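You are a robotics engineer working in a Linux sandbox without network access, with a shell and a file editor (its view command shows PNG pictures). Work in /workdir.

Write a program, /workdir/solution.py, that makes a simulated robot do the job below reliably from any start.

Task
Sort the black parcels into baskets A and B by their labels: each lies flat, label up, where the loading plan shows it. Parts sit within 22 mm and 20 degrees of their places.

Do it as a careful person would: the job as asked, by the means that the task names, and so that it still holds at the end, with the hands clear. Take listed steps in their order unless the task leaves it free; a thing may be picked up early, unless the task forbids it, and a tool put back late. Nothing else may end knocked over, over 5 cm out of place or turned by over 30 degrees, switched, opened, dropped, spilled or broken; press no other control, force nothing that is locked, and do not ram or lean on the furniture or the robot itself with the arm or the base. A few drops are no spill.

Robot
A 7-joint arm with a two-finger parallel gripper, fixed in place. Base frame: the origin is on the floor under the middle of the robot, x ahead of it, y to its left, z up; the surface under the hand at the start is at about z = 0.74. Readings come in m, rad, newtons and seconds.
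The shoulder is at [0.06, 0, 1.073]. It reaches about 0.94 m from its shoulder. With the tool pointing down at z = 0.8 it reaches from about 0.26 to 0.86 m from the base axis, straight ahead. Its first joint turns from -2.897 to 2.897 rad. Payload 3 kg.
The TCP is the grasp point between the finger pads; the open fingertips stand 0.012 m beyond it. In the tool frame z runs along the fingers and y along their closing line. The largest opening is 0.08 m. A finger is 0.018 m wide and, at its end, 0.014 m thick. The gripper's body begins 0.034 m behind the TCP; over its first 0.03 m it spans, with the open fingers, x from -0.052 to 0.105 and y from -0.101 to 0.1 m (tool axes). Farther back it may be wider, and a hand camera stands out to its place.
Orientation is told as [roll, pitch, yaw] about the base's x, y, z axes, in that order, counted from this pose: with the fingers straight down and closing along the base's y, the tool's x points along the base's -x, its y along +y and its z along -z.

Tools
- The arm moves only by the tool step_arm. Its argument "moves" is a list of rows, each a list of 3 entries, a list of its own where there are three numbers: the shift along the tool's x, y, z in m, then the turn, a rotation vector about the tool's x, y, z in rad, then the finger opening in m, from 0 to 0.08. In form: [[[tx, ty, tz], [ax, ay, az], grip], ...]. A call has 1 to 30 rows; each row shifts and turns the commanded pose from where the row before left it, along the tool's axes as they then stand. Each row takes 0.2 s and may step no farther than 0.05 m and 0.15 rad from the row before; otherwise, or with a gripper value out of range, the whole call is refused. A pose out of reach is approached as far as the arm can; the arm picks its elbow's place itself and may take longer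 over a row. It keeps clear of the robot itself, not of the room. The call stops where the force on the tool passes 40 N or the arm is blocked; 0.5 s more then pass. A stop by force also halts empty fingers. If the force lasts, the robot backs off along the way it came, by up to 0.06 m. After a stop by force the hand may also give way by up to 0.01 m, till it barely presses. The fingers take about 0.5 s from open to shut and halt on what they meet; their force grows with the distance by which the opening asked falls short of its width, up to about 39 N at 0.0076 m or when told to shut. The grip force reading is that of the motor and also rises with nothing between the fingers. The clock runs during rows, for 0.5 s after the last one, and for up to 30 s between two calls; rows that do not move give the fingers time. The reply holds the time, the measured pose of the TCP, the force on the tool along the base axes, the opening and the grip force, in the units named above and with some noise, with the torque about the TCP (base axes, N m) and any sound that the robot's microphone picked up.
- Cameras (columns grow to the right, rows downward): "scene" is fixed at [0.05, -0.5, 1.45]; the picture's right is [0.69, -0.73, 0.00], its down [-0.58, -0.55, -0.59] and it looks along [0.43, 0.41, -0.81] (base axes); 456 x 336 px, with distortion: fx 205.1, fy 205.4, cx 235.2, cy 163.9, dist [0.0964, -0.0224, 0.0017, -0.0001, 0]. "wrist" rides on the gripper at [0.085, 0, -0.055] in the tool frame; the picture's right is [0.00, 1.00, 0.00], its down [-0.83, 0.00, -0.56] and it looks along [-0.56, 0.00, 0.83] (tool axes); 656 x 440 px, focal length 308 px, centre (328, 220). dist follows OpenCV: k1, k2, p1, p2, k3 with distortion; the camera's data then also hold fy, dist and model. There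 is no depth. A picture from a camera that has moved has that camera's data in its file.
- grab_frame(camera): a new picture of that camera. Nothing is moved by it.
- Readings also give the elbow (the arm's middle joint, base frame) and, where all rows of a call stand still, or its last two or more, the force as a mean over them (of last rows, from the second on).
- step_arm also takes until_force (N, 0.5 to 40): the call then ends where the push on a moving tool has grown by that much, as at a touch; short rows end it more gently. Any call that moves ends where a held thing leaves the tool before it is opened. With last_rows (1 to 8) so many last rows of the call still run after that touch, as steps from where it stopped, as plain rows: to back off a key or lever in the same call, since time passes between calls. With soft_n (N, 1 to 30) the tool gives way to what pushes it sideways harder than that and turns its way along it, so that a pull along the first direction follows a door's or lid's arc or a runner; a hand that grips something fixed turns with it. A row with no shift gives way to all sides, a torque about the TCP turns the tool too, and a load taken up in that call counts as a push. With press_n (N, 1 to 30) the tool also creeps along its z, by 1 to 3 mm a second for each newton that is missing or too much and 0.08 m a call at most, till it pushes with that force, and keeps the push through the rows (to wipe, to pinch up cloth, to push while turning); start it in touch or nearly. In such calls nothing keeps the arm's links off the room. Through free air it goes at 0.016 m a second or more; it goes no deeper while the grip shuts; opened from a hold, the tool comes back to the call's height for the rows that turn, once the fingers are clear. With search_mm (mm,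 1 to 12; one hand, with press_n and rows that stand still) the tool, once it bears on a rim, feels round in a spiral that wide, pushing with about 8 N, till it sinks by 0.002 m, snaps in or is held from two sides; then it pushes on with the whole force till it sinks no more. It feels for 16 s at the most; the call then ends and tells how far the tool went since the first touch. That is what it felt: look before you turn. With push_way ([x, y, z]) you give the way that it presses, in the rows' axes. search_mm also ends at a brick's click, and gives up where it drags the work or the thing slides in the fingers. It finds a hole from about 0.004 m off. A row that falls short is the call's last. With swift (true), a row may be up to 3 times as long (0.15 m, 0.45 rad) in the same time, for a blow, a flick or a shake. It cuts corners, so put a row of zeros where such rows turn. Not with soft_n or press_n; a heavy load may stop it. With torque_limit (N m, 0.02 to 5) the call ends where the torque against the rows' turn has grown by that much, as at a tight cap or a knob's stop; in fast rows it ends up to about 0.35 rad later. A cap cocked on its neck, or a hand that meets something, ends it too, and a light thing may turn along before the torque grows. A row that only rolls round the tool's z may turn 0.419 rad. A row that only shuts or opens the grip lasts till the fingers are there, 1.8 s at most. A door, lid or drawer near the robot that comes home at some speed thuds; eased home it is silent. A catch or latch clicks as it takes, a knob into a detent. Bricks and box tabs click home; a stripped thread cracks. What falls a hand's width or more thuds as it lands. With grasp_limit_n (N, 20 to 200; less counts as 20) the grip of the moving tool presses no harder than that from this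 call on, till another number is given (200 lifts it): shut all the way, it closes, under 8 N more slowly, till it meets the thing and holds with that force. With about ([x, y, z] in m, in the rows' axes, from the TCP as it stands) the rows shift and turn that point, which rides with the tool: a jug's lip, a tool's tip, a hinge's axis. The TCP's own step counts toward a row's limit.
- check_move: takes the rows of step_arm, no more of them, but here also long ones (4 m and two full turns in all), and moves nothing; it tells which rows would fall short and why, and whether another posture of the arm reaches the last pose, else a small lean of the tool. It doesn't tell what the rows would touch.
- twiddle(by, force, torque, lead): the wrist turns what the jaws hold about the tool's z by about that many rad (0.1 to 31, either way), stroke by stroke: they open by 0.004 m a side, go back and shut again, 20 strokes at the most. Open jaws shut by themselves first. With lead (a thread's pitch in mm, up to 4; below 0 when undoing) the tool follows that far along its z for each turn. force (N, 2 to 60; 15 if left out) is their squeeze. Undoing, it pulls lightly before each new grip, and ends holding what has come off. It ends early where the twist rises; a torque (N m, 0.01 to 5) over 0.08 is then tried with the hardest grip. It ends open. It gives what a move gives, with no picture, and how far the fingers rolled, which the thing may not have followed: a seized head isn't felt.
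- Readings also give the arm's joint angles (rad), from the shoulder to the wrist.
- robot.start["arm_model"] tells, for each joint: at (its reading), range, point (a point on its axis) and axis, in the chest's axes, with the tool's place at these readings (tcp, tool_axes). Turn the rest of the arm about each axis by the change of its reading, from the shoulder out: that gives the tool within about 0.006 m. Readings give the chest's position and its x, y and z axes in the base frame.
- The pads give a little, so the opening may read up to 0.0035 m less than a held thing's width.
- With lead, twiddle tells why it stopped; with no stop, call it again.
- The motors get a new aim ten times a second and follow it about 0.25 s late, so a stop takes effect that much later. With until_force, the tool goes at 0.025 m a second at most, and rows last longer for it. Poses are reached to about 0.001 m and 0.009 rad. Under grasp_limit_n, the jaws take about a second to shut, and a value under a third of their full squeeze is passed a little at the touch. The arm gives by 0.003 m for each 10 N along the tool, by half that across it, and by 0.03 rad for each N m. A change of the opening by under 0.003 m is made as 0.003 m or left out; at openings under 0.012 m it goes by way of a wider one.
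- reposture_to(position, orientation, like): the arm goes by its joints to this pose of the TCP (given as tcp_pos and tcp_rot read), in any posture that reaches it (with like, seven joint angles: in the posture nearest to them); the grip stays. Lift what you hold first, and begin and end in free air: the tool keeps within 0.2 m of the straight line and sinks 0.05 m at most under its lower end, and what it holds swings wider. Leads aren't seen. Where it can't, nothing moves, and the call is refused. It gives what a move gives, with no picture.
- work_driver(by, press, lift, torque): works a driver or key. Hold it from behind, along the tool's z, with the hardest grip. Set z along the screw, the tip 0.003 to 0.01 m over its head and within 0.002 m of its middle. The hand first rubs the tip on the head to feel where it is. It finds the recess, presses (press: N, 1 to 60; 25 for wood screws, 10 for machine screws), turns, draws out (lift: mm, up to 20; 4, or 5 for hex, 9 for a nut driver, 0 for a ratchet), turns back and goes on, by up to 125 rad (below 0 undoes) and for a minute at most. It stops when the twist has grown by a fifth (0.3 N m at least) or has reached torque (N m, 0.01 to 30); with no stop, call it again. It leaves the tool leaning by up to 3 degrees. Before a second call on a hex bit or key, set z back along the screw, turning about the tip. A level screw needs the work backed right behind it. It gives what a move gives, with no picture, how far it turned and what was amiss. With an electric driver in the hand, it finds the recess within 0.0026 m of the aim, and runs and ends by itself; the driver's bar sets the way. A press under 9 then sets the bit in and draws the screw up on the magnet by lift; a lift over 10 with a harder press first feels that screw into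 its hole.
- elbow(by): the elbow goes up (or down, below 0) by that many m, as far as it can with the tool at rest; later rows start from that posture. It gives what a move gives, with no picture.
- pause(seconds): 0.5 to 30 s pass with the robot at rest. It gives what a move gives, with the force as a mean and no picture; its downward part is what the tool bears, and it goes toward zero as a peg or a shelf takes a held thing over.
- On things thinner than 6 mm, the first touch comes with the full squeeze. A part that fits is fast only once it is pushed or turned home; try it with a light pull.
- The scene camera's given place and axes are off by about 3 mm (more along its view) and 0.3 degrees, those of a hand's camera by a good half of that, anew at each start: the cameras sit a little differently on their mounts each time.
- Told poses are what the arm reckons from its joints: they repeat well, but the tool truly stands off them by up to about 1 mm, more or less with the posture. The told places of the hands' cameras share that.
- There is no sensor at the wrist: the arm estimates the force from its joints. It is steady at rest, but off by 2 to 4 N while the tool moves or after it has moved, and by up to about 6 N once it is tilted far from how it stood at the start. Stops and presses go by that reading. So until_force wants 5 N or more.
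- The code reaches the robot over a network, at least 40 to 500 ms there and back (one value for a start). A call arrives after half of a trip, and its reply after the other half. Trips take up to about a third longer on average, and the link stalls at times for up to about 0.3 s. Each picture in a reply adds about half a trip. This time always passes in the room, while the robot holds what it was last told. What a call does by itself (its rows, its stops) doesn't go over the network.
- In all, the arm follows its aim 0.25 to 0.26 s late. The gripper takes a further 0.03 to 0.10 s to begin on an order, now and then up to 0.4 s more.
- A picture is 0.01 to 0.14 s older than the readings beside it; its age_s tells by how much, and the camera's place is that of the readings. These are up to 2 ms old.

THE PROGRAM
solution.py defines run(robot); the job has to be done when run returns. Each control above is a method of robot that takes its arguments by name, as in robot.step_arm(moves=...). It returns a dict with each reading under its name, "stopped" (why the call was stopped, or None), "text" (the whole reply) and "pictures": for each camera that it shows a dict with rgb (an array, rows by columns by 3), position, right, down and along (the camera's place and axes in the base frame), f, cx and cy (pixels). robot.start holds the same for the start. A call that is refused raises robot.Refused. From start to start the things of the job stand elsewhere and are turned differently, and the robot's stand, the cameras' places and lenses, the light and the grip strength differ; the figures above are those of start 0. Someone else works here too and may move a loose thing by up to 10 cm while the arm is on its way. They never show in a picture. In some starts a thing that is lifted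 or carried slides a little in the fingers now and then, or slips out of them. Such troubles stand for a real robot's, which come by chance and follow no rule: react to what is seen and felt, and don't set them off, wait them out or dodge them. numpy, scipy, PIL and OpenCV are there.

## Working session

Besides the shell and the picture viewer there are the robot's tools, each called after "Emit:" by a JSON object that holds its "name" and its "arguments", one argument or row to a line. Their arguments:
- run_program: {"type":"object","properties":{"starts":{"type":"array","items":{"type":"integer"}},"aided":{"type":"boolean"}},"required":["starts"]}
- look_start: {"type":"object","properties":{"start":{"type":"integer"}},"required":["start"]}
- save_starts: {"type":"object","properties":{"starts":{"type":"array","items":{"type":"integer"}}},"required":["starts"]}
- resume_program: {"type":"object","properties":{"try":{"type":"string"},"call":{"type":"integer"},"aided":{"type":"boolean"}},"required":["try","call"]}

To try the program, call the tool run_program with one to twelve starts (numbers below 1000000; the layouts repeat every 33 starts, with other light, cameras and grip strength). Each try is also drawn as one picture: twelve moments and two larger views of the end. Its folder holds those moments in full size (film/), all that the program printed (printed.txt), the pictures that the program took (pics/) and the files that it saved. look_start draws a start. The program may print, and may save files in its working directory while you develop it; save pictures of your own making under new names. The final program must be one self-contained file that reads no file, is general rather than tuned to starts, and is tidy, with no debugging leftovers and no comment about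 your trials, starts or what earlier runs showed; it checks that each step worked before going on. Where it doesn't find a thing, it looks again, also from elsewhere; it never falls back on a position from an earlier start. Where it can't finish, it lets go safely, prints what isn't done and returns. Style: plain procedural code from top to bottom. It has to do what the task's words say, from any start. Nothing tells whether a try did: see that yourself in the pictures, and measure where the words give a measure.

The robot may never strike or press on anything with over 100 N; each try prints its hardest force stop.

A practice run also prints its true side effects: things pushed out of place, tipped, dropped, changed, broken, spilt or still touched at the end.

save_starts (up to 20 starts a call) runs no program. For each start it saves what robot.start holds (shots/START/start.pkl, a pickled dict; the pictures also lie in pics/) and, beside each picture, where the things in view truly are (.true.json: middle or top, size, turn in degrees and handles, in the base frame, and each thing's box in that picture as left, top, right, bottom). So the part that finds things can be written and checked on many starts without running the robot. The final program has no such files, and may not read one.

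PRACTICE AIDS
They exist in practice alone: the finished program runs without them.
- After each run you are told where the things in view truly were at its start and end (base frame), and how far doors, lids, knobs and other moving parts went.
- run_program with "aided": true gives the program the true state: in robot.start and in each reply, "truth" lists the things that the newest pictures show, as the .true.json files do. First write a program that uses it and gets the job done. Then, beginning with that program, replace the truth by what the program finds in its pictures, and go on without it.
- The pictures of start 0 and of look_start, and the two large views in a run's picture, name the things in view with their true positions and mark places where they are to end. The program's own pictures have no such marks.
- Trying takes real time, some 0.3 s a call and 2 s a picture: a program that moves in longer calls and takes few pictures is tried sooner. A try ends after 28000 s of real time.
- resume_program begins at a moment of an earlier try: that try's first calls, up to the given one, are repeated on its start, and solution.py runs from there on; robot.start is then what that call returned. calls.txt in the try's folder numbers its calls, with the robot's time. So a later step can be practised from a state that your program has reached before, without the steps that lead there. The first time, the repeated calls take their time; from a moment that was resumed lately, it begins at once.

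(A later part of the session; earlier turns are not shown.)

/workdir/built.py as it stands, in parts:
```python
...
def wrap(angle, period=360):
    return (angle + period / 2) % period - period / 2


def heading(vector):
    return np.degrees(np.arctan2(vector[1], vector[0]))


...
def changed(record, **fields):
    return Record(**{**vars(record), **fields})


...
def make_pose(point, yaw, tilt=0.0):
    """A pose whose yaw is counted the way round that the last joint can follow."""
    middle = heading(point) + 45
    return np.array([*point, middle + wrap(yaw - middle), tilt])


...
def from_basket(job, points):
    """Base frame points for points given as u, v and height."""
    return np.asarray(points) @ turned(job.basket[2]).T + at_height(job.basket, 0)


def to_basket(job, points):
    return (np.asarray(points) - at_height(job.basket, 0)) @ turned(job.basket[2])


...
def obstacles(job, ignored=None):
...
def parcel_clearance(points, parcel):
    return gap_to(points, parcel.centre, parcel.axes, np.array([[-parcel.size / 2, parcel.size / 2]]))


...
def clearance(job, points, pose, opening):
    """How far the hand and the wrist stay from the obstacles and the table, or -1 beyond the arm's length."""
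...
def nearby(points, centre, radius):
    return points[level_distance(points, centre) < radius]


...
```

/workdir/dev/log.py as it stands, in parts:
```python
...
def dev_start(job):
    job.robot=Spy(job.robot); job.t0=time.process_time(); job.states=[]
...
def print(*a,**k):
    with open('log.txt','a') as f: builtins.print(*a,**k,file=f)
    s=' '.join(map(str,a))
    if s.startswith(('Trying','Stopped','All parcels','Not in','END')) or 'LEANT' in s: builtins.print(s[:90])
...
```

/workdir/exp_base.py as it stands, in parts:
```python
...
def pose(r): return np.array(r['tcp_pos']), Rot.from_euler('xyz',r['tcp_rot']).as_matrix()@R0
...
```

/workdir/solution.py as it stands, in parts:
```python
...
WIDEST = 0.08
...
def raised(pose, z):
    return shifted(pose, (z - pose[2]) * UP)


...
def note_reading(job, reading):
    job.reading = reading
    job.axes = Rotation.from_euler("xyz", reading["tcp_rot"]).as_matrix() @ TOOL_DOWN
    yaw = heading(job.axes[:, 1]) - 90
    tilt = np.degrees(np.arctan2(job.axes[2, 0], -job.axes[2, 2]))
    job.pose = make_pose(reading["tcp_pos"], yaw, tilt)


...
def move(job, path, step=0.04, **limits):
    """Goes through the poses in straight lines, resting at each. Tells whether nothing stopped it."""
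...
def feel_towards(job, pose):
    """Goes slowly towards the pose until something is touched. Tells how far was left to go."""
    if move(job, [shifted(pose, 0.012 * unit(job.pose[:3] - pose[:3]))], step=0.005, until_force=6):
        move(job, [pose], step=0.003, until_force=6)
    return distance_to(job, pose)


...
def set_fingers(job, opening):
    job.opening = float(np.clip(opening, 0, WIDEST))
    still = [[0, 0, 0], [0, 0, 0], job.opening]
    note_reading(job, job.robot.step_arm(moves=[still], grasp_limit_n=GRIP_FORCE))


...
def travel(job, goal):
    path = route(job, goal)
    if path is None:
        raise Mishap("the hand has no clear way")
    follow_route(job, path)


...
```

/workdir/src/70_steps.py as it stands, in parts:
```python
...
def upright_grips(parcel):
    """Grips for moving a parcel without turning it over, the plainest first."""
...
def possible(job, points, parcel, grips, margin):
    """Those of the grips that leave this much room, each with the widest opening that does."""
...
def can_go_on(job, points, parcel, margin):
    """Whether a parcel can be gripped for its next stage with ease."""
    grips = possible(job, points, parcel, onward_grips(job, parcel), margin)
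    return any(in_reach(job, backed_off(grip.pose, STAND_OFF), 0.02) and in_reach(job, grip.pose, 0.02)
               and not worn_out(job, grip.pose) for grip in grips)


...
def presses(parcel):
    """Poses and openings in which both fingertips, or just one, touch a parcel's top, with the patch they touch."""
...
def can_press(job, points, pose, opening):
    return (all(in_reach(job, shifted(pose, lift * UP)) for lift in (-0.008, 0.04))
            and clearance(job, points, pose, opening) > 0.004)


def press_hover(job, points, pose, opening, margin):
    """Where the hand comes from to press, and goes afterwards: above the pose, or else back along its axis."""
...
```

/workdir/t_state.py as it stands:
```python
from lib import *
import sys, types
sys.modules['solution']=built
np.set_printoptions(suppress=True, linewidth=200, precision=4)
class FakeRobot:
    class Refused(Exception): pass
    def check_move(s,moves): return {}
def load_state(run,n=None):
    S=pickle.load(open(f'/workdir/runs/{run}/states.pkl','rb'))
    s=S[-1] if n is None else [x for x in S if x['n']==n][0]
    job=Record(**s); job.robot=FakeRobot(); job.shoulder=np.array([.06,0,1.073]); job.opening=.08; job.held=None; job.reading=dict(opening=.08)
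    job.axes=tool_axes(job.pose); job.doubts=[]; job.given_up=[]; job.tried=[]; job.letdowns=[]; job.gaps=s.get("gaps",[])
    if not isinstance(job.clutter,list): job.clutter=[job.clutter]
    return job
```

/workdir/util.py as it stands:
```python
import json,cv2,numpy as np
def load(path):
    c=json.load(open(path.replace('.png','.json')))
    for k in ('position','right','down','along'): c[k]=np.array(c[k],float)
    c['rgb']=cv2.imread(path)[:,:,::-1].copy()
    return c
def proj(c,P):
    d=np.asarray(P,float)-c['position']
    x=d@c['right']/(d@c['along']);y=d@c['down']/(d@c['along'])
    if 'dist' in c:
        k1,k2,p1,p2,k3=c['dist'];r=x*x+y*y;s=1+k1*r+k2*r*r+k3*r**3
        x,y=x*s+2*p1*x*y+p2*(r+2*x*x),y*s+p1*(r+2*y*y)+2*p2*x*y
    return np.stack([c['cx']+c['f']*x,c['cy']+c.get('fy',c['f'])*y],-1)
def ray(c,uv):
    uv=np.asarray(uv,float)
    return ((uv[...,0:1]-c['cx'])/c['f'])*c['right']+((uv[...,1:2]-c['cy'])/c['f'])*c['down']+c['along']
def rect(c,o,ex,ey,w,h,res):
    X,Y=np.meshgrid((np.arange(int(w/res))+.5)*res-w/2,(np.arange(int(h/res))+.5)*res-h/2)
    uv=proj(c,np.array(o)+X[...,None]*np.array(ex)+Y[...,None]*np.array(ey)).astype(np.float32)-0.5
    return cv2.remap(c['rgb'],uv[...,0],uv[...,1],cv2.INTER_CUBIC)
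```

```bash
cd /workdir && cat > t_114.py <<'E'
from t_rand import *
job=load_state('028_start114',179)
p=[p for p in job.parcels if p.code=='A4'][0]
print(to_basket(job,p.centre),heading(p.axes[:,0])-job.basket[2],p.axes[2],p.size)
points=nearby(obstacles(job,p),p.centre,.5)
print('gap',parcel_clearance(points,p))
q=lambda q:(*(to_basket(job,q[:3])*1e3).round().astype(int).tolist(),round(wrap(q[3]-job.basket[2])),round(q[4]))
T=[t for t in presses(p) if can_press(job,points,t.pose,t.opening)]
print(len(T))
for t in T: print(q(t.pose),t.opening,press_hover(job,points,t.pose,t.opening,.004) is not None)
# where could it go on / be gripped
for name in('go','grip'):
  print(name)
  for v in np.arange(.06,-.061,-.015):
    s=''
    for u in np.arange(-.18,-.06,.01):
        m=changed(p,centre=from_basket(job,[u,v,p.centre[2]]))
        ok=can_go_on(job,points,m,.005) if name=='go' else next(possible(job,points,m,upright_grips(m),.005),None) is not None
        s+='#' if ok else '.'
    print(round(v,3),s)
E
OMP_NUM_THREADS=1 python3 t_114.py; cat lib.py | head -20; ls t_*.py
```

```text
[-0.1801  0.0587  0.7564] 57.62045264520802 [0. 0. 1.] [0.0859 0.0397 0.0268]
gap 0.0006529766836718201
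91
(-185, 11, 784, 0, 17) 0.08 True
(-173, 12, 784, 15, 17) 0.08 True
(-161, 15, 784, 30, 17) 0.08 True
(-181, 11, 785, 0, 32) 0.08 True
(-169, 13, 785, 15, 32) 0.08 True
(-167, 13, 785, 15, 39) 0.08 True
(-190, 14, 784, 0, 17) 0.08 True
(-177, 14, 784, 15, 17) 0.08 True
(-165, 18, 784, 30, 17) 0.08 True
(-186, 14, 785, 0, 32) 0.08 True
(-174, 15, 785, 15, 32) 0.08 True
(-181, 9, 784, 0, 17) 0.08 True
(-169, 9, 784, 15, 17) 0.08 True
(-157, 12, 784, 30, 17) 0.08 True
(-146, 19, 784, 45, 17) 0.08 True
(-189, 11, 785, -15, 32) 0.08 True
(-177, 9, 785, 0, 32) 0.08 True
(-165, 10, 785, 15, 32) 0.08 True
(-163, 10, 785, 15, 39) 0.08 True
(-176, 26, 784, 0, 17) 0.08 True
(-184, 28, 785, -15, 32) 0.08 True
(-172, 26, 785, 0, 32) 0.08 True
(-194, -3, 784, 0, 17) 0.08 True
(-182, -3, 784, 15, 17) 0.08 True
(-191, -3, 785, 0, 32) 0.08 True
(-178, -2, 785, 15, 32) 0.08 True
(-167, 3, 785, 30, 32) 0.08 True
(-177, -1, 785, 15, 39) 0.08 True
(-200, -12, 784, 0, 17) 0.08 True
(-188, -11, 784, 15, 17) 0.08 True
(-196, -12, 785, 0, 32) 0.08 True
(-184, -11, 785, 15, 32) 0.08 True
(-172, -6, 785, 30, 32) 0.08 True
(-182, -10, 785, 15, 39) 0.08 True
(-171, -5, 785, 30, 39) 0.08 True
(-169, -4, 785, 30, 46) 0.08 True
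(-194, 17, 784, 0, 17) 0.08 True
(-181, 17, 784, 15, 17) 0.08 True
(-190, 17, 785, 0, 32) 0.08 True
(-125, 53, 782, 90, 0) 0.08 True
(-177, 6, 784, 0, 17) 0.08 True
(-165, 6, 784, 15, 17) 0.08 True
(-153, 10, 784, 30, 17) 0.08 True
(-142, 16, 784, 45, 17) 0.08 True
(-185, 8, 785, -15, 32) 0.08 True
(-173, 6, 785, 0, 32) 0.08 True
(-161, 7, 785, 15, 32) 0.08 True
(-159, 8, 785, 15, 39) 0.08 True
(-157, 8, 785, 15, 46) 0.08 True
(-185, 11, 784, 180, -17) 0.08 True
(-173, 12, 784, -165, -17) 0.08 True
(-161, 15, 784, -150, -17) 0.08 True
(-181, 11, 785, 180, -32) 0.08 True
(-190, 14, 784, 180, -17) 0.08 True
(-177, 14, 784, -165, -17) 0.08 True
(-165, 18, 784, -150, -17) 0.08 True
(-186, 14, 785, 180, -32) 0.08 True
(-174, 15, 785, -165, -32) 0.08 True
(-164, 10, 782, -165, 0) 0.08 True
(-181, 9, 784, 180, -17) 0.08 True
(-169, 9, 784, -165, -17) 0.08 True
(-157, 12, 784, -150, -17) 0.08 True
(-146, 19, 784, -135, -17) 0.08 True
(-189, 11, 785, 165, -32) 0.08 True
(-177, 9, 785, 180, -32) 0.08 True
(-171, 26, 782, 180, 0) 0.08 True
(-176, 26, 784, 180, -17) 0.08 True
(-154, 29, 784, -165, 17) 0.08 True
(-184, 28, 785, 165, -32) 0.08 True
(-172, 26, 785, 180, -32) 0.08 True
(-194, -3, 784, 180, -17) 0.08 True
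(-182, -3, 784, -165, -17) 0.08 True
(-191, -3, 785, 180, -32) 0.08 True
(-178, -2, 785, -165, -32) 0.08 True
(-200, -12, 784, 180, -17) 0.08 True
(-188, -11, 784, -165, -17) 0.08 True
(-196, -12, 785, 180, -32) 0.08 True
(-184, -11, 785, -165, -32) 0.08 True
(-172, -6, 785, -150, -32) 0.08 True
(-194, 17, 784, 180, -17) 0.08 True
(-181, 17, 784, -165, -17) 0.08 True
(-190, 17, 785, 180, -32) 0.08 True
(-172, 6, 782, 180, 0) 0.08 True
(-160, 8, 782, -165, 0) 0.08 True
(-148, 12, 782, -150, 0) 0.08 True
(-177, 6, 784, 180, -17) 0.08 True
(-165, 6, 784, -165, -17) 0.08 True
(-153, 10, 784, -150, -17) 0.08 True
(-142, 16, 784, -135, -17) 0.08 True
(-185, 8, 785, 165, -32) 0.08 True
(-173, 6, 785, 180, -32) 0.08 True
go
0.06 ............
0.045 ............
0.03 ............
0.015 ............
0.0 ............
-0.015 ............
-0.03 ............
-0.045 ............
-0.06 ............
grip
0.06 ............
0.045 ............
0.03 ............
0.015 ............
0.0 ............
-0.015 ............
-0.03 ............
-0.045 ............
-0.06 ............
import glob,os,pickle,json,sys
_src=''.join(open(f).read() for f in sorted(glob.glob('/workdir/src/*.py')))
open('/workdir/built.py','w').write(_src)
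from built import *
import built
from util import load
SIZES=dict(A1=(.084,.042,.023),A2=(.076,.044,.032),A3=(.066,.038,.025),A4=(.086,.04,.028),A5=(.072,.045,.021),A6=(.078,.036,.029),A7=(.068,.042,.034),B1=(.082,.044,.03),B2=(.07,.04,.027),B3=(.086,.045,.021),B4=(.074,.037,.026),B5=(.066,.041,.031),B6=(.08,.043,.024))
CODES=list(SIZES)
def truth_of(entries):
    T={}
    for e in entries:
        for t in e.get('truth') or []:
            if 'parcel' in t['name']:
                T[[k for k,v in SIZES.items() if sorted(v)==sorted(t['size'])][0]]=t
            else: T[t['name']]=t
    return T
t_1.py
t_114.py
t_12.py
t_a4.py
t_arm.py
t_b.py
t_b3.py
t_b3b.py
t_basket0.py
t_bg.py
t_bg2.py
t_c2.py
t_cal.py
t_clut.py
t_col.py
t_dark.py
t_dbg.py
t_drag.py
t_fit.py
t_gap.py
t_green.py
t_h.py
t_insp.py
t_lab.py
t_lab2.py
t_lab3.py
t_lab4.py
t_lay.py
t_meas.py
t_p.py
t_plan.py
t_q.py
t_r.py
t_rand.py
t_reach.py
t_refit.py
t_rim.py
t_roll.py
t_s.py
t_sim.py
t_st.py
t_state.py
t_sv.py
t_tag.py
t_x.py
```

```bash
cd /workdir && cat > t_114b.py <<'E'
from t_rand import *
job=load_state('028_start114',179)
p=[p for p in job.parcels if p.code=='A4'][0]
job.parcels=[]
points=nearby(obstacles(job,p),p.centre,.4)
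for z in (.759,.766):
  print(z)
  for yaw in range(0,181,10):
    res=[]
    for tilt in (0,18,-18,35,-30,48):
        n=[(u,v) for u in np.arange(-.2,-.04,.01) for v in np.arange(-.09,.091,.01) if clearance(job,points,make_pose(from_basket(job,[u,v,z+.003*(tilt!=0)]),job.basket[2]+yaw,tilt),.06)>.004]
        res.append(len(n))
    print(yaw,res)
E
OMP_NUM_THREADS=1 python3 t_114b.py
```

```text
0.759
0 [20, 35, 15, 0, 0, 0]
10 [20, 35, 15, 2, 0, 0]
20 [15, 28, 11, 14, 0, 0]
30 [13, 25, 5, 14, 0, 0]
40 [10, 12, 6, 2, 0, 0]
50 [7, 0, 7, 0, 0, 0]
60 [0, 0, 0, 0, 0, 0]
70 [0, 0, 0, 0, 0, 0]
80 [0, 0, 0, 0, 0, 0]
90 [0, 0, 0, 0, 0, 0]
100 [0, 0, 0, 0, 0, 0]
110 [0, 0, 0, 0, 0, 0]
120 [0, 0, 0, 0, 0, 0]
130 [7, 8, 0, 0, 0, 0]
140 [13, 13, 6, 5, 0, 0]
150 [10, 20, 10, 12, 0, 0]
160 [15, 22, 9, 7, 0, 0]
170 [15, 30, 15, 4, 0, 0]
180 [25, 35, 20, 5, 0, 0]
0.766
0 [20, 45, 20, 9, 5, 0]
10 [20, 45, 19, 14, 0, 0]
20 [15, 34, 14, 19, 0, 0]
30 [15, 25, 6, 15, 0, 0]
40 [14, 15, 9, 5, 0, 0]
50 [7, 4, 7, 0, 0, 0]
60 [0, 0, 0, 0, 0, 0]
70 [0, 0, 0, 0, 0, 0]
80 [0, 0, 0, 0, 0, 0]
90 [0, 0, 0, 0, 0, 0]
100 [0, 0, 0, 0, 0, 0]
110 [0, 0, 0, 0, 0, 0]
120 [0, 0, 0, 0, 0, 0]
130 [7, 8, 3, 0, 0, 0]
140 [14, 20, 8, 6, 0, 0]
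150 [10, 21, 10, 14, 0, 0]
160 [18, 36, 10, 12, 0, 0]
170 [20, 40, 15, 10, 0, 0]
180 [25, 50, 20, 10, 12, 0]
```

```bash
cd /workdir && cat src/60_parcels.py
```

```text
# ---------------------------------------------------------------- seeing parcels
# A parcel's axes are its length, its width and the way its label faces. Its code is
# None until the label has been read.

def corners_of(parcel, margin=0.0):
    return parcel.centre + box_corners(-parcel.size / 2 - margin, parcel.size / 2 + margin) @ parcel.axes.T


def half_height(parcel):
    return np.abs(parcel.axes[2]) @ parcel.size / 2


def label_up(parcel):
    return parcel.axes[2, 2] > 0.7


def lies_on_ground(job, parcel):
    foot = parcel.centre[2] - half_height(parcel)
    return np.abs(parcel.axes[2]).max() > 0.999 and abs(foot - ground_at(job, parcel.centre)) < 0.002


def forget(job, parcels):
    job.parcels = [parcel for parcel in job.parcels if not any(parcel is other for other in parcels)]


def unread_codes(job):
    return [code for code in job.places if all(parcel.code != code for parcel in job.parcels)]


def hide_fixtures(job, view):
    """Marks where the board and the hand hide everything, where the baskets may, and where the background is dark."""
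    view.hidden = view.blocked | silhouette(view, job.board)
    view.walls, view.mouths, view.murky = np.zeros((3, *view.grey.shape), np.uint8)
    for side in (-1, 1):
        rings = [basket_ring(job, side, RIM_HALF + 0.003, z) for z in (RIM_EDGE - 0.005, BASKET_TOP)]
        view.walls |= silhouette(view, np.vstack([*rings, basket_ring(job, side, FLOOR_HALF + 0.005, TABLE)]))
        view.mouths |= silhouette(view, basket_ring(job, side, MOUTH_HALF, BASKET_TOP)) * (2 + side)
    view.walls[view.mouths > 0] = 0
    for cloud in job.clutter + job.gaps:
        view.murky |= cv2.dilate(silhouette(view, cloud), np.ones((9, 9)))


def shows(job, view, parcel):
    """Whether nothing fixed stands between the camera and any part of a parcel."""
    pixels = project(view, corners_of(parcel))
    mouth = (2 + side_of(job, parcel.centre)) * in_basket(job, parcel.centre)
    return not sample(view.hidden | view.walls, pixels, 1).any() and (sample(view.mouths, pixels) == mouth).all()


def fit_label(view, quad, size, centre, axes):
    """The centre and axes of a label of known size, from one view and a first guess, and the misfit."""
    outline = np.array([[-1, 1], [1, 1], [1, -1], [-1, -1]]) * size / 2
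    noise = 0.3 + 0.008 * np.linalg.norm(quad[2] - quad[0])

    def pose_of(change):
        return centre + change[:3], Rotation.from_rotvec(change[3:]).as_matrix() @ axes

    def misses(change):
        middle, frame = pose_of(change)
        return np.r_[(project(view, middle + outline @ frame[:, :2].T) - quad).ravel() / noise, change[3:] / 0.15]

    fit = least_squares(misses, np.zeros(6), x_scale=[0.003] * 3 + [0.1] * 3)
    return *pose_of(fit.x), np.linalg.norm(fit.fun[:8])


def measure_label(job, place, view, quad):
    """Learns a label's size and its parcel's height from all pairs of sightings, by how much they differ."""
    for earlier, seen in place.sightings:
        corners, miss = triangulate([earlier, view], [seen, quad])
        axes, size = label_axes(corners)
        middle = corners.mean(0)
        parallax = np.linalg.norm(np.cross(unit(earlier.position - middle), unit(view.position - middle)))
        precision = parallax / np.linalg.norm([earlier.position - middle, view.position - middle])
        height = middle[2] + 0.001 - ground_at(job, middle)
        if miss < 0.0015 and parallax > 0.12 and 0.017 < height < place.size[1] and axes[2, 2] > 0.98:
            place.measures = np.vstack([place.measures, [*size, height, precision ** 2]])
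            usual = np.quantile(place.measures, 0.5, axis=0, weights=place.measures[:, 3], method="inverted_cdf")
            place.label, place.size[2] = usual[:2], usual[2]
    place.sightings = [*place.sightings[-3:], (view, quad)]


def note_label(job, view, code, quad):
    """Takes a parcel's place over from its label, unless that may be partly covered or does not fit."""
    place = job.places[code]
    corners = on_level(view, quad, TABLE + place.size[2])
    axes, size = label_axes(corners)
    skew = np.linalg.norm(corners[0] + corners[2] - corners[1] - corners[3])
    flat = skew < 0.004 and np.all((size < place.size[:2]) & (size > place.size[:2] / 2))
    points, normals = edge_of(quad)
    border = points + 2 * normals
    covered = sample(view.walls, border) * behind_rim(job, view.position, on_level(view, border, corners[0, 2]))
    open_to_view = not covered.any()
    if place.label is None and not (flat and open_to_view):
        return
    if open_to_view:
        measure_label(job, place, view, quad)
    place.label = size if place.label is None else place.label
    middle, axes, misfit = fit_label(view, quad, place.label, corners.mean(0), axes)
    top = ground_at(job, middle) + place.size[2] - 0.001
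    slack = 0.005 + 0.03 * np.linalg.norm(middle - view.position)
    if axes[2, 2] > 0.96 and middle[2] < top + slack:
        corners = on_level(view, quad, top)
        middle, axes = corners.mean(0), label_axes(corners)[0]
    parcel = Record(code=code, centre=middle - axes[:, 2] * (place.size[2] / 2 - 0.001), axes=axes,
                    size=place.size.copy(), view=view)
    sunk = parcel.centre[2] - half_height(parcel) < ground_at(job, middle) - slack
    if misfit < 3 and label_up(parcel) and not sunk and (open_to_view or middle[2] > BASKET_TOP):
        forget(job, [other for other in job.parcels if other.code == code
                     or np.linalg.norm(other.centre - parcel.centre) < (0.017 if other.code else 0.027)])
        job.parcels.append(parcel)


def dark_mask(view):
    """Marks what is black like a parcel, or a dark blue-grey like the label feeder."""
    level = view.bright / np.median(view.bright[view.hue < 0.07])
    return (level < np.where(view.blue > 0.08, 0.68, 0.56)) & (view.hue < 0.15)


def note_view(job, view):
    """Updates the parcels whose labels show and forgets those whose places are seen to be empty."""
    hide_fixtures(job, view)
    for code, quad in find_labels(view, list(job.places)).items():
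        note_label(job, view, code, quad)
    dark = dark_mask(view)
    forget(job, [parcel for parcel in job.parcels if parcel.view is not view and shows(job, view, parcel)
                 and dark[silhouette(view, corners_of(parcel)) > 0].mean() < 0.1])
    if not unread_codes(job):
        forget(job, [parcel for parcel in job.parcels if parcel.code is None])


def label_corners(parcel, size):
    corners = np.array([[-1, 1, 1], [1, 1, 1], [1, -1, 1], [-1, -1, 1]]) * np.r_[size, parcel.size[2]] / 2
    return parcel.centre + corners @ parcel.axes.T


def evidence(job, view, ignored=None):
    """Per pixel 1 where an unknown parcel shows, -1 where none does, 0 if unsure. Also marks larger dark things."""
    bodies, labels, hulls, large = np.zeros((4, *view.grey.shape), np.uint8)
    for parcel in job.parcels:
        if parcel is not ignored:
            bodies |= silhouette(view, corners_of(parcel, 0.003))
        if parcel is not ignored and parcel.code:
            labels |= silhouette(view, label_corners(parcel, job.places[parcel.code].label - 0.005))
    told = ((labels > 0) | (bodies == 0)) & (view.murky == 0)
    dark = np.uint8(dark_mask(view) & told & (view.hidden == 0))
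    dark = cv2.morphologyEx(dark, cv2.MORPH_OPEN, np.ones((5, 5))) | (dark & (1 - labels))
    for outline in outlines_of(cv2.morphologyEx(dark, cv2.MORPH_CLOSE, np.ones((3, 3))), 4):
        hull = cv2.convexHull(outline)
        sides = cv2.minAreaRect(np.float32(on_level(view, hull[:, 0], TABLE + USUAL_HEIGHT / 2)[:, :2]))[1]
        if min(sides) < 0.09 and max(sides) < 0.17:
            cv2.fillConvexPoly(hulls, hull, 1)
        else:
            cv2.fillPoly(large, [hull if cv2.contourArea(outline) > 0.5 * cv2.contourArea(hull) else outline], 1)
    unsure = ~told | (view.hidden | view.walls > 0)
    signs = np.select([large > 0, dark & hulls > 0, unsure, hulls > labels], [0, 1, 0, -0.2], -1)
    return np.float32(signs), large


def cropped(view, signs, point):
    """The view of the evidence round a point, with the size of its pixels there and how much of the spot it shows."""
    spot = project(view, point + grid(*[[-0.02, 0, 0.02]] * 3))
    pixels = project(view, point + box_corners([-0.075] * 3, [0.075] * 3))
    (left, top), (right, bottom) = np.int32(np.clip([pixels.min(0), pixels.max(0)], 0, np.array(signs.shape[::-1]) - 1))
    return changed(view, centre=view.centre - [left, top], signs=signs[top:bottom + 1, left:right + 1].copy(),
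                   dot=(point - view.position) @ view.axes[2] / view.focus[0],
                   shown=1 - sample(view.hidden, spot, 1).mean())


def agreement(view, parcel):
    """The evidence for a parcel within its outline, less its label, in square metres."""
    mask = np.zeros(view.signs.shape, np.uint8)
    points = np.vstack([corners_of(parcel, -0.0012), label_corners(parcel, 0.66 * parcel.size[:2])])
    pixels = np.int32(16 * project(view, points))
    cv2.fillConvexPoly(mask, cv2.convexHull(pixels[:8]), 1, shift=4)
    if (view.position - points[8]) @ parcel.axes[:, 2] > 0:
        cv2.fillConvexPoly(mask, pixels[8:], 0, shift=4)
    return cv2.mean(view.signs, mask)[0] * cv2.countNonZero(mask) * view.dot ** 2


def support(views, parcel):
    """How the evidence on a parcel is divided, from -1 if all is against it to 1 if none is."""
    benefit = 0.05 * FACE_AREA
    total = sum(agreement(changed(view, signs=np.abs(view.signs)), parcel) for view in views)
    return (sum(agreement(view, parcel) for view in views) + benefit) / (total + benefit)


def fit_parcel(job, views, guesses, foot=None, ignored=None):
    """The parcel that agrees best with the evidence, and its merit. Given its foot's height, it is not tilted."""
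    def merit(parcel):
        sunk = ground + half_height(parcel) - parcel.centre[2]
        overlap = (parcel.size / 2 - np.abs((points - parcel.centre) @ parcel.axes)).min(1).max(initial=sunk)
        return (sum(agreement(view, parcel) for view in views) / shown / FACE_AREA - 20 * max(abs(overlap) - 0.003, 0)
                - 1.5 * (parcel.centre[2] - ground) - 8 * np.abs(sizes - parcel.size).sum(1).min())

    def varied(parcel):
        change = chance.normal(size=(3, 3)) * (chance.random((3, 3)) < 0.5) * np.exp(-3 * chance.random())
        turn = Rotation.from_rotvec(0.4 * change[0] * (1 if foot is None else UP)).as_matrix()
        parcel = changed(parcel, axes=turn @ parcel.axes, centre=parcel.centre + 0.012 * change[1],
                         size=parcel.size + 0.003 * change[2])
        if foot is not None:
            parcel.centre[2] = foot + half_height(parcel)
        return merit(parcel), parcel

    middle, chance = guesses[0].centre, np.random.default_rng(0)
    ground, points = ground_at(job, middle), nearby(obstacles(job, ignored), middle, 0.075)
    sizes = np.array([job.places[code].size for code in unread_codes(job)] or [guesses[0].size])
    shown = max(sum(view.shown for view in views), min(len(views), 2))
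    fits = [(-np.inf, guess) for guess in guesses]
    for count, tries in ((len(fits), 6), (24, 20), (10, 40), (4, 80), (1, 150)):
        fits = sorted(fits, key=lambda fit: -fit[0])[:count]
        for _ in range(tries):
            fits = [max(fit, varied(fit[1]), key=lambda fit: fit[0]) for fit in fits]
    return fits[0][::-1]


def guess_parcel(job, views, point):
    """The parcel that best explains the dark at a point, resting on one of its faces or else askew, and its merit."""
    def guesses(attitudes):
        return [Record(code=None, centre=point, axes=axes, size=size, view=None) for axes in attitudes]

    size = np.mean([job.places[code].size for code in unread_codes(job)], 0)
    rests = Rotation.from_rotvec([[180, 0, 0], [90, 0, 0], [0, 90, 0], [0, 0, 0]], degrees=True).as_matrix()
    resting = guesses(turned(yaw) @ rest for yaw, rest in product(range(0, 360, 24), rests))
    parcel, merit = fit_parcel(job, views, resting, ground_at(job, point))
    askew = fit_parcel(job, views, guesses(Rotation.random(150, rng=0).as_matrix()))
    print('   merits', round(merit,2), round(askew[1],2), end=' ')  # DEV
    if label_up(parcel):
        parcel.axes = parcel.axes * [1, -1, -1]
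    return (parcel, merit) if merit > askew[1] - 0.07 else askew


def in_work_area(job, points):
    """Which points are over the table, within the arm's reach and not behind the board."""
    u, v, _ = to_basket(job, points).T
    foot, lean = job.board[2] - job.board[0], at_height(job.board[1] - job.board[0], 0)
    offset = points - job.board[::2].mean(0)
    behind = (np.abs(offset @ foot) < 0.55 * foot @ foot) & (offset @ lean > 0)
    return (np.abs(u) < 0.6) & (v > FRONT_EDGE) & (v < 0.4) & (level_distance(points, job.shoulder) < 0.98) & ~behind


def note_dark_parcels(job, views):
    """Checks the parcels that show no label and adds further ones, from their outlines in two or more views."""
    for parcel in [parcel for parcel in job.parcels if parcel.code is None]:
        if support([cropped(view, evidence(job, view, parcel)[0], parcel.centre) for view in views], parcel) < 0.3:
            forget(job, [parcel])
    cells = grid(np.arange(-1, 1.1, 0.008), np.arange(-1, 1, 0.008), TABLE + np.array([0.015, 0.04, 0.07, 0.1]))
    cells = cells[in_work_area(job, cells)]
    while unread_codes(job):
        maps = [evidence(job, view)[0] for view in views]
        votes = sum(sample(cv2.blur(signs, (13, 13)), project(view, cells)) for view, signs in zip(views, maps))
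        votes -= 0.3 * sum(level_distance(cells, spot) < 0.04 for spot in job.letdowns)
        if votes.max() < 1.3:
            return
        near = level_distance(cells, cells[votes.argmax()]) < 0.045
        point = np.mean(cells[near & (votes > 0.7 * votes.max())], 0)
        crops = [cropped(view, signs, point) for view, signs in zip(views, maps)]
        parcel, merit = guess_parcel(job, [crop for crop in crops if crop.shown > 0.1], point)
        print('blob',(to_basket(job,parcel.centre)*1e3).round(),parcel.axes[2].round(2),(parcel.size*1e3).round(),round(votes.max(),1),round(support(crops,parcel),2))  # DEV
        if merit > 0.1 and support(crops, parcel) > 0.3 and in_work_area(job, parcel.centre):
            job.parcels.append(parcel)
        cells = cells[~near]


def refit_dark_parcel(job, view, parcel):
    """Corrects the place and yaw of a parcel by its outline in a view. Tells whether it can still be there."""
    crop = cropped(view, evidence(job, view, parcel)[0], parcel.centre)
    fit, _ = fit_parcel(job, [crop], [parcel], parcel.centre[2] - half_height(parcel), parcel)
    print('refit',((fit.centre-parcel.centre)*1e3).round(1),round(np.degrees(Rotation.from_matrix(fit.axes@parcel.axes.T).magnitude()),1),((fit.size-parcel.size)*1e3).round(1),np.round([agreement(crop,parcel)/FACE_AREA,agreement(crop,fit)/FACE_AREA,support([crop],parcel),support([crop],fit)],2))  # DEV
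    if agreement(crop, fit) > max(agreement(crop, parcel), 0.1 * FACE_AREA) + 0.025 * FACE_AREA:
        if parcel.code is None:
            parcel.centre, parcel.size = fit.centre, fit.size
        parcel.centre, parcel.axes = at_height(fit.centre, parcel.centre[2]), fit.axes
    return support([crop], parcel) > 0.3


def note_background(job, views):
    """Finds what is dark but too large for a parcel, out at the sides: the feeder, and gaps along the table."""
    across, along = np.arange(-0.75, 0.75, 0.006), np.arange(FRONT_EDGE, 0.42, 0.012)
    cells = from_basket(job, grid(across, along, [TABLE])).reshape(len(across), len(along), 3)
    lines, dark, light = np.zeros((3, len(across), len(along)), bool)
    job.clutter, job.gaps = [], []
    for view in views:
        hide_fixtures(job, view)
        signs, large = evidence(job, view)
        lines |= sample(large | (signs == 1), project(view, cells)) > 0
        dark |= sample(large, project(view, cells + 0.02 * UP)) > 0
        light |= sample(np.uint8(cv2.dilate(signs, np.ones((5, 5))) == -1), project(view, cells + 0.02 * UP)) > 0
    beyond = np.abs(across) > PARCEL_SPREAD
    gap = across[np.convolve(beyond & (lines.mean(1) > 0.45), np.ones(3), "same") > 0]
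    strips = [(gap[side * gap > 0], np.arange(-0.3, 0.6, 0.03)) for side in (-1, 1)]
    strips.append((across[::5], np.linspace(-0.5, FRONT_EDGE - 0.01, 10)))
    job.gaps = [from_basket(job, grid(*strip, [TABLE])) for strip in strips]
    broad = np.uint8(dark & ~light & beyond[:, None])[::2]
    count, parts = cv2.connectedComponents(cv2.morphologyEx(broad, cv2.MORPH_OPEN, np.ones((5, 5)), borderValue=0))
    for feet in (cells[::2][parts == part] for part in range(1, count)):
        job.clutter += [np.vstack([at_height(feet, z) for z in np.linspace(TABLE, FEEDER_TOP, 7)]),
                        at_height(feet - LABEL_OVERHANG * direction(job.basket[2] + 90), FEEDER_TOP)]
    for view in views:
        hide_fixtures(job, view)
```

```bash
cd /workdir && ls; ls runs | tail -16; tail -45 runs/027*/solution.py | cut -c1-200
```

```text
build.sh
built.py
chk.py
collect.py
data
dev
ed.py
exp_base.py
fk.py
jt.py
lg.sh
lib.py
lint.py
pic.py
pics
runs
sheet.py
shots
solution.py
src
src_bak1
src_bak2
src_bak3
src_bak4
start0
t_1.py
t_114.py
t_114b.py
t_12.py
t_a4.py
t_arm.py
t_b.py
t_b3.py
t_b3b.py
t_basket0.py
t_bg.py
t_bg2.py
t_c2.py
t_cal.py
t_clut.py
t_col.py
t_dark.py
t_dbg.py
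t_drag.py
t_fit.py
t_gap.py
t_green.py
t_h.py
t_insp.py
t_lab.py
t_lab2.py
t_lab3.py
t_lab4.py
t_lay.py
t_meas.py
t_p.py
t_plan.py
t_q.py
t_r.py
t_rand.py
t_reach.py
t_refit.py
t_rim.py
t_roll.py
t_s.py
t_sim.py
t_st.py
t_state.py
t_sv.py
t_tag.py
t_x.py
util.py
v
025_start108
025_start109
025_start110
025_start99
026_start106
027_start106
028_start106
028_start110
028_start111
028_start112
028_start113
028_start114
028_start115
028_start116
028_start117
028_start118
            note_reading(job, job.robot.reposture_to(position=job.reading["tcp_pos"],
                                                     orientation=job.reading["tcp_rot"], like=like))
    print(np.round(job.reading["joint angles"],2))  # DEV


def set_fingers(job, opening):
    job.opening = float(np.clip(opening, 0, WIDEST))
    still = [[0, 0, 0], [0, 0, 0], job.opening]
    note_reading(job, job.robot.step_arm(moves=[still], grasp_limit_n=GRIP_FORCE))

def run(robot):
    np.set_printoptions(suppress=True,precision=3,linewidth=200)
    job=Record(robot=robot,opening=0.0); note_reading(job,robot.start)
    home=np.array([.05,.655,0])
    def where():
        for k in range(2):
            T=robot.grab_frame(camera='wrist').get('truth') or []
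            T=[t for t in T if 'parcel' in t['name'] and sorted(t['size'])==sorted((.086,.04,.028))]
            if T: return np.array(T[0]['centre']),T[0]['yaw']
            move(job,[make_pose(raised(job.pose,.92)[:3],heading(job.pose),10)])
    def drag(c,off,yaw,tl,shift,method):
        top=at_height(c+off,.768)
        tip=FINGER_TIP*tool_axes(make_pose(top,yaw,tl))[:,2]-FINGER_HALF*abs(direction(tl)[1])*UP
        pose=make_pose(top-tip,yaw,tl)
        move(job,[raised(job.pose,.86),raised(pose,.86),raised(pose,pose[2]+.03)])
        feel_towards(job,raised(pose,pose[2]-.016)); zt=job.pose[2]
        if method=='press': ok=move(job,[shifted(job.pose,shift)],.004,press_n=7,push_way=(job.axes.T@-UP).tolist())
        else:
            start=raised(job.pose,np.clip(pose[2],job.pose[2]-.0025,job.pose[2])-(.0015 if method=='cur' else .0035))
            ok=move(job,[start,shifted(start,shift)],.005,until_force=25)
        move(job,[raised(job.pose,.86)],.02)
        return ('' if ok else ' STOP')+(' HIGH' if zt>pose[2]+.004 else '')
    move(job,[raised(job.pose,.86)]); c,py=where(); set_fingers(job,0)
    drag(c,np.zeros(3),job.pose[3],0,at_height(home-c,0),'cur'); c,py=where(); print(c,py); out={}
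    for rep,tilt,off,method in product(range(2),(17,32),(4,0,-5,-10),('cur','deep','press')):
        if level_distance(c,home)>.045:
            drag(c,np.zeros(3),heading(c),0,at_height(home-c,0),'cur'); c,py=where()
            if level_distance(c,home)>.045: print('astray'); break
        way=py+90
        if direction(way)@(home-c)<0: way+=180
        yaw,tl=(way,tilt) if abs(wrap(way-heading(c)-20))<90 else (way+180,-tilt)
        if rep: tl=-tl
        s=drag(c,off*1e-3*direction(way),yaw,tl,.035*direction(way),method); n,py=where()
        out.setdefault(('push' if rep else 'pull',tilt,off),[]).append(f"{method} {(n-c)@direction(way)*1e3:.0f}{s}"); c=n
    for k,v in out.items(): print(k,' | '.join(v))
```

```bash
cd /workdir && cat > mkexp.py <<'E'
# mkexp.py run call body.py : dev build + saved job state + an experiment body
import sys,pickle,base64,glob,zlib
run,n,body=sys.argv[1],int(sys.argv[2]),sys.argv[3]
s=[x for x in pickle.load(open(f'runs/{run}/states.pkl','rb')) if x['n']==n][0]
src=''.join(open(f).read() for f in sorted(glob.glob('src/*.py')))+open('dev/log.py').read()
src+=f'''
import base64,zlib
STATE={base64.b64encode(zlib.compress(pickle.dumps(s))).decode()!r}
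def resumed(robot):
    job=Record(**pickle.loads(zlib.decompress(base64.b64decode(STATE))),robot=robot,shoulder=np.array([.06,0,1.0731]),opening=WIDEST,held=None,doubts=[],letdowns=[],tried=[],given_up=[])
    dev_start(job); note_reading(job,robot.step_arm(moves=[[[0,0,0],[0,0,0],WIDEST]])); return job
'''+open(body).read()
open('solution.py','w').write(src)
E
cat > e_twist.py <<'E'
print=builtins.print
def run(robot):
    job=resumed(robot); B=job.basket[2]; job.parcels=[p for p in job.parcels if p.code!='A4']
    P=lambda u,v,z,yaw,tilt=0: make_pose(from_basket(job,[u,v,z]),B+yaw,tilt)
    def where():
        T=robot.grab_frame(camera='wrist').get('truth') or []
        T=[t for t in T if 'parcel' in t['name'] and sorted(t['size'])==sorted((.086,.04,.028))][0]
        return to_basket(job,np.array(T['centre'])),(T['yaw']-B)%180
    def rub(pose,opening,end,deep=.0015):
        set_fingers(job,opening); travel(job,raised(pose,.85)); move(job,[raised(pose,pose[2]+.03)])
        feel_towards(job,raised(pose,pose[2]-.016)); z=job.pose[2]
        start=raised(job.pose,np.clip(pose[2],z-.0025,z)-deep)
        ok=move(job,[start,start+(end-pose)],.005,until_force=25); f=job.reading['contact_force']
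        move(job,[raised(job.pose,.86)],.02); return ok,round((z-pose[2])*1e3,1),f
    print(rub(P(-.173,.012,.784,15,17),.08,P(-.135,-.02,.784,15,17)),where())
    c,y=where()
    print(rub(P(c[0],c[1],.782,0),0,P(-.1225,0,.782,0)),where())
    for opening,a,b,deep in ((.04,-10,20,.0015),(.05,-5,-35,.0015),(.05,-30,5,.0015),(.03,15,-20,.0015),(.06,-25,5,.0015),(.05,5,-30,.0035),(.05,-30,5,.0035)):
        c,y=where(); r=rub(P(c[0],c[1],.782,a),opening,P(c[0],c[1],.782,b),deep); c2,y2=where()
        print(opening,'hand',a,b,'parcel',round(y),round(y2),((c2-c)*1e3).round(),r)
E
python3 mkexp.py 028_start114 179 e_twist.py
```

```text
(no output)
```

Emit:
{"name": "resume_program", "arguments": {
  "try": "028_start114",
  "call": 178,
  "aided": true
}}

```text
start 114: the program ran to its end; ended at 397 s after 99 calls; force stops 0; side effects: none; picture: runs/029_start114/film.png
truly, at the start (base frame, m): route parcel middle [0.708, -0.414, 0.752], turned 90.0 degrees; route parcel middle [0.425, 0.27, 0.756], turned -80.0 degrees; route parcel middle [0.378, -0.316, 0.753], turned -6.0 degrees; route parcel middle [0.68, 0.476, 0.754], turned 72.0 degrees; route parcel middle [0.427, -0.52, 0.751], turned -65.0 degrees; route parcel middle [0.649, 0.352, 0.755], turned -168.0 degrees; route parcel middle [0.654, -0.317, 0.757], turned -175.0 degrees; route parcel middle [0.328, 0.448, 0.755], turned 29.0 degrees; route parcel middle [0.34, 0.33, 0.754], turned 4.0 degrees; route parcel middle [0.555, -0.389, 0.75], turned -79.0 degrees; route parcel middle [0.523, 0.423, 0.753], turned -8.0 degrees; route parcel middle [0.501, 0.313, 0.755], turned -94.0 degrees; route parcel middle [0.352, -0.379, 0.752], turned -176.0 degrees; double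 basket middle [0.45, -0.03, 0.785], turned -90.0 degrees; loading plan middle [0.72, 0.057, 0.873], turned -91.0 degrees
truly, at the end (base frame, m): route parcel middle [0.708, -0.414, 0.752], turned 90.0 degrees; route parcel middle [0.544, 0.047, 0.759], turned -89.0 degrees; route parcel middle [0.378, -0.316, 0.753], turned -6.0 degrees; route parcel middle [0.452, 0.094, 0.757], turned 11.0 degrees; route parcel middle [0.427, -0.52, 0.751], turned -65.0 degrees; route parcel middle [0.352, 0.141, 0.76], turned -90.0 degrees; route parcel middle [0.328, 0.448, 0.755], turned 29.0 degrees; route parcel middle [0.34, 0.33, 0.754], turned 4.0 degrees; route parcel middle [0.555, -0.389, 0.75], turned -79.0 degrees; route parcel middle [0.523, 0.423, 0.753], turned -8.0 degrees; route parcel middle [0.352, -0.379, 0.752], turned -176.0 degrees; double basket middle [0.45, -0.03, 0.785], turned -90.0 degrees; loading plan middle [0.72, 0.057, 0.873], turned -91.0 degrees
truly, parts that move: brown mailer right inner wall turns from 90 (shut) to 0 (open) degrees: 0 at the start, 0 to 0 on the way, 0 at the end; brown mailer right lid wing turns from 90 (shut) to 0 (open) degrees: 0 at the start, 0 to 0 on the way, 0 at the end
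.float64(57.95381038337382))
0.04 hand -10 20 parcel 58 77 [ 3. -0.  0.] (True, np.float64(0.5), [-2.3, 2.2, 7.4])
0.05 hand -5 -35 parcel 77 43 [0. 1. 0.] (True, np.float64(0.2), [-0.6, 1.4, 5.4])
   #31 short: row 9 (row 9: joint 7 at its end (1 is at the shoulder); short by 0.0 m and 0.227 rad; another posture of the 
   #32 short: row 9 (row 9: joint 7 at its end (1 is at the shoulder); short by 0.0 m and 0.227 rad; another posture of the 
   #33 short: row 9 (row 9: joint 7 at its end (1 is at the shoulder); short by 0.0 m and 0.227 rad; another posture of the 
   #34 short: row 9, 10 (row 9: joint 3, 7 at its end (1 is at the shoulder); short by 0.001 m and 0.227 rad; another postur
   #35 short: row 9, 10 (row 9: joint 3, 7 at its end (1 is at the shoulder); short by 0.001 m and 0.262 rad; another postur
   #36 short: row 9, 10 (row 9: joint 3, 7 at its end (1 is at the shoulder); short by 0.001 m and 0.314 rad; another postur
   #37 short: row 9, 10 (row 9: joint 3, 7 at its end (1 is at the shoulder); short by 0.002 m and 0.332 rad; another postur
   #38 short: row 9, 10 (row 9: joint 3, 7 at its end (1 is at the shoulder); short by 0.001 m and 0.349 rad; another postur
   #39 short: row 9, 10 (row 9: joint 3, 7 at its end (1 is at the shoulder); short by 0.001 m and 0.367 rad; another postur
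   #40 short: row 9, 10 (row 9: joint 3, 7 at its end (1 is at the shoulder); short by 0.009 m and 0.192 rad; another postur
   #41 short: row 9, 10 (row 9: joint 3, 7 at its end (1 is at the shoulder); short by 0.011 m and 0.244 rad; another postur
   #42 short: row 9, 10 (row 9: joint 3, 7 at its end (1 is at the shoulder); short by 0.013 m and 0.279 rad; another postur
   #43 short: row 9, 10 (row 9: joint 3, 7 at its end (1 is at the shoulder); short by 0.014 m and 0.314 rad; another postur
   #44 short: row 9, 10 (row 9: joint 3, 7 at its end (1 is at the shoulder); short by 0.015 m and 0.332 rad; another postur
   #45 short: row 9, 10 (row 9: joint 3, 7 at its end (1 is at the shoulder); short by 0.015 m and 0.349 rad; another postur
0.05 hand -30 5 parcel 43 75 [0. 0. 0.] (True, np.float64(0.4), [-1.1, -0.1, 7.8])
0.03 hand 15 -20 parcel 75 72 [-1.  0.  0.] (True, np.float64(0.7), [-1.5, -0.1, 6.6])
0.06 hand -25 5 parcel 72 101 [-2.  1.  0.] (True, np.float64(0.1), [-1.2, 0.1, 7.1])
0.05 hand 5 -30 parcel 101 67 [-1.  0.  0.] (True, np.float64(0.2), [0.6, -0.8, 12.5])
0.05 hand -30 5 parcel 67 101 [0. 1. 0.] (True, np.float64(0.4), [-0.5, 1.1, 13.9])
```

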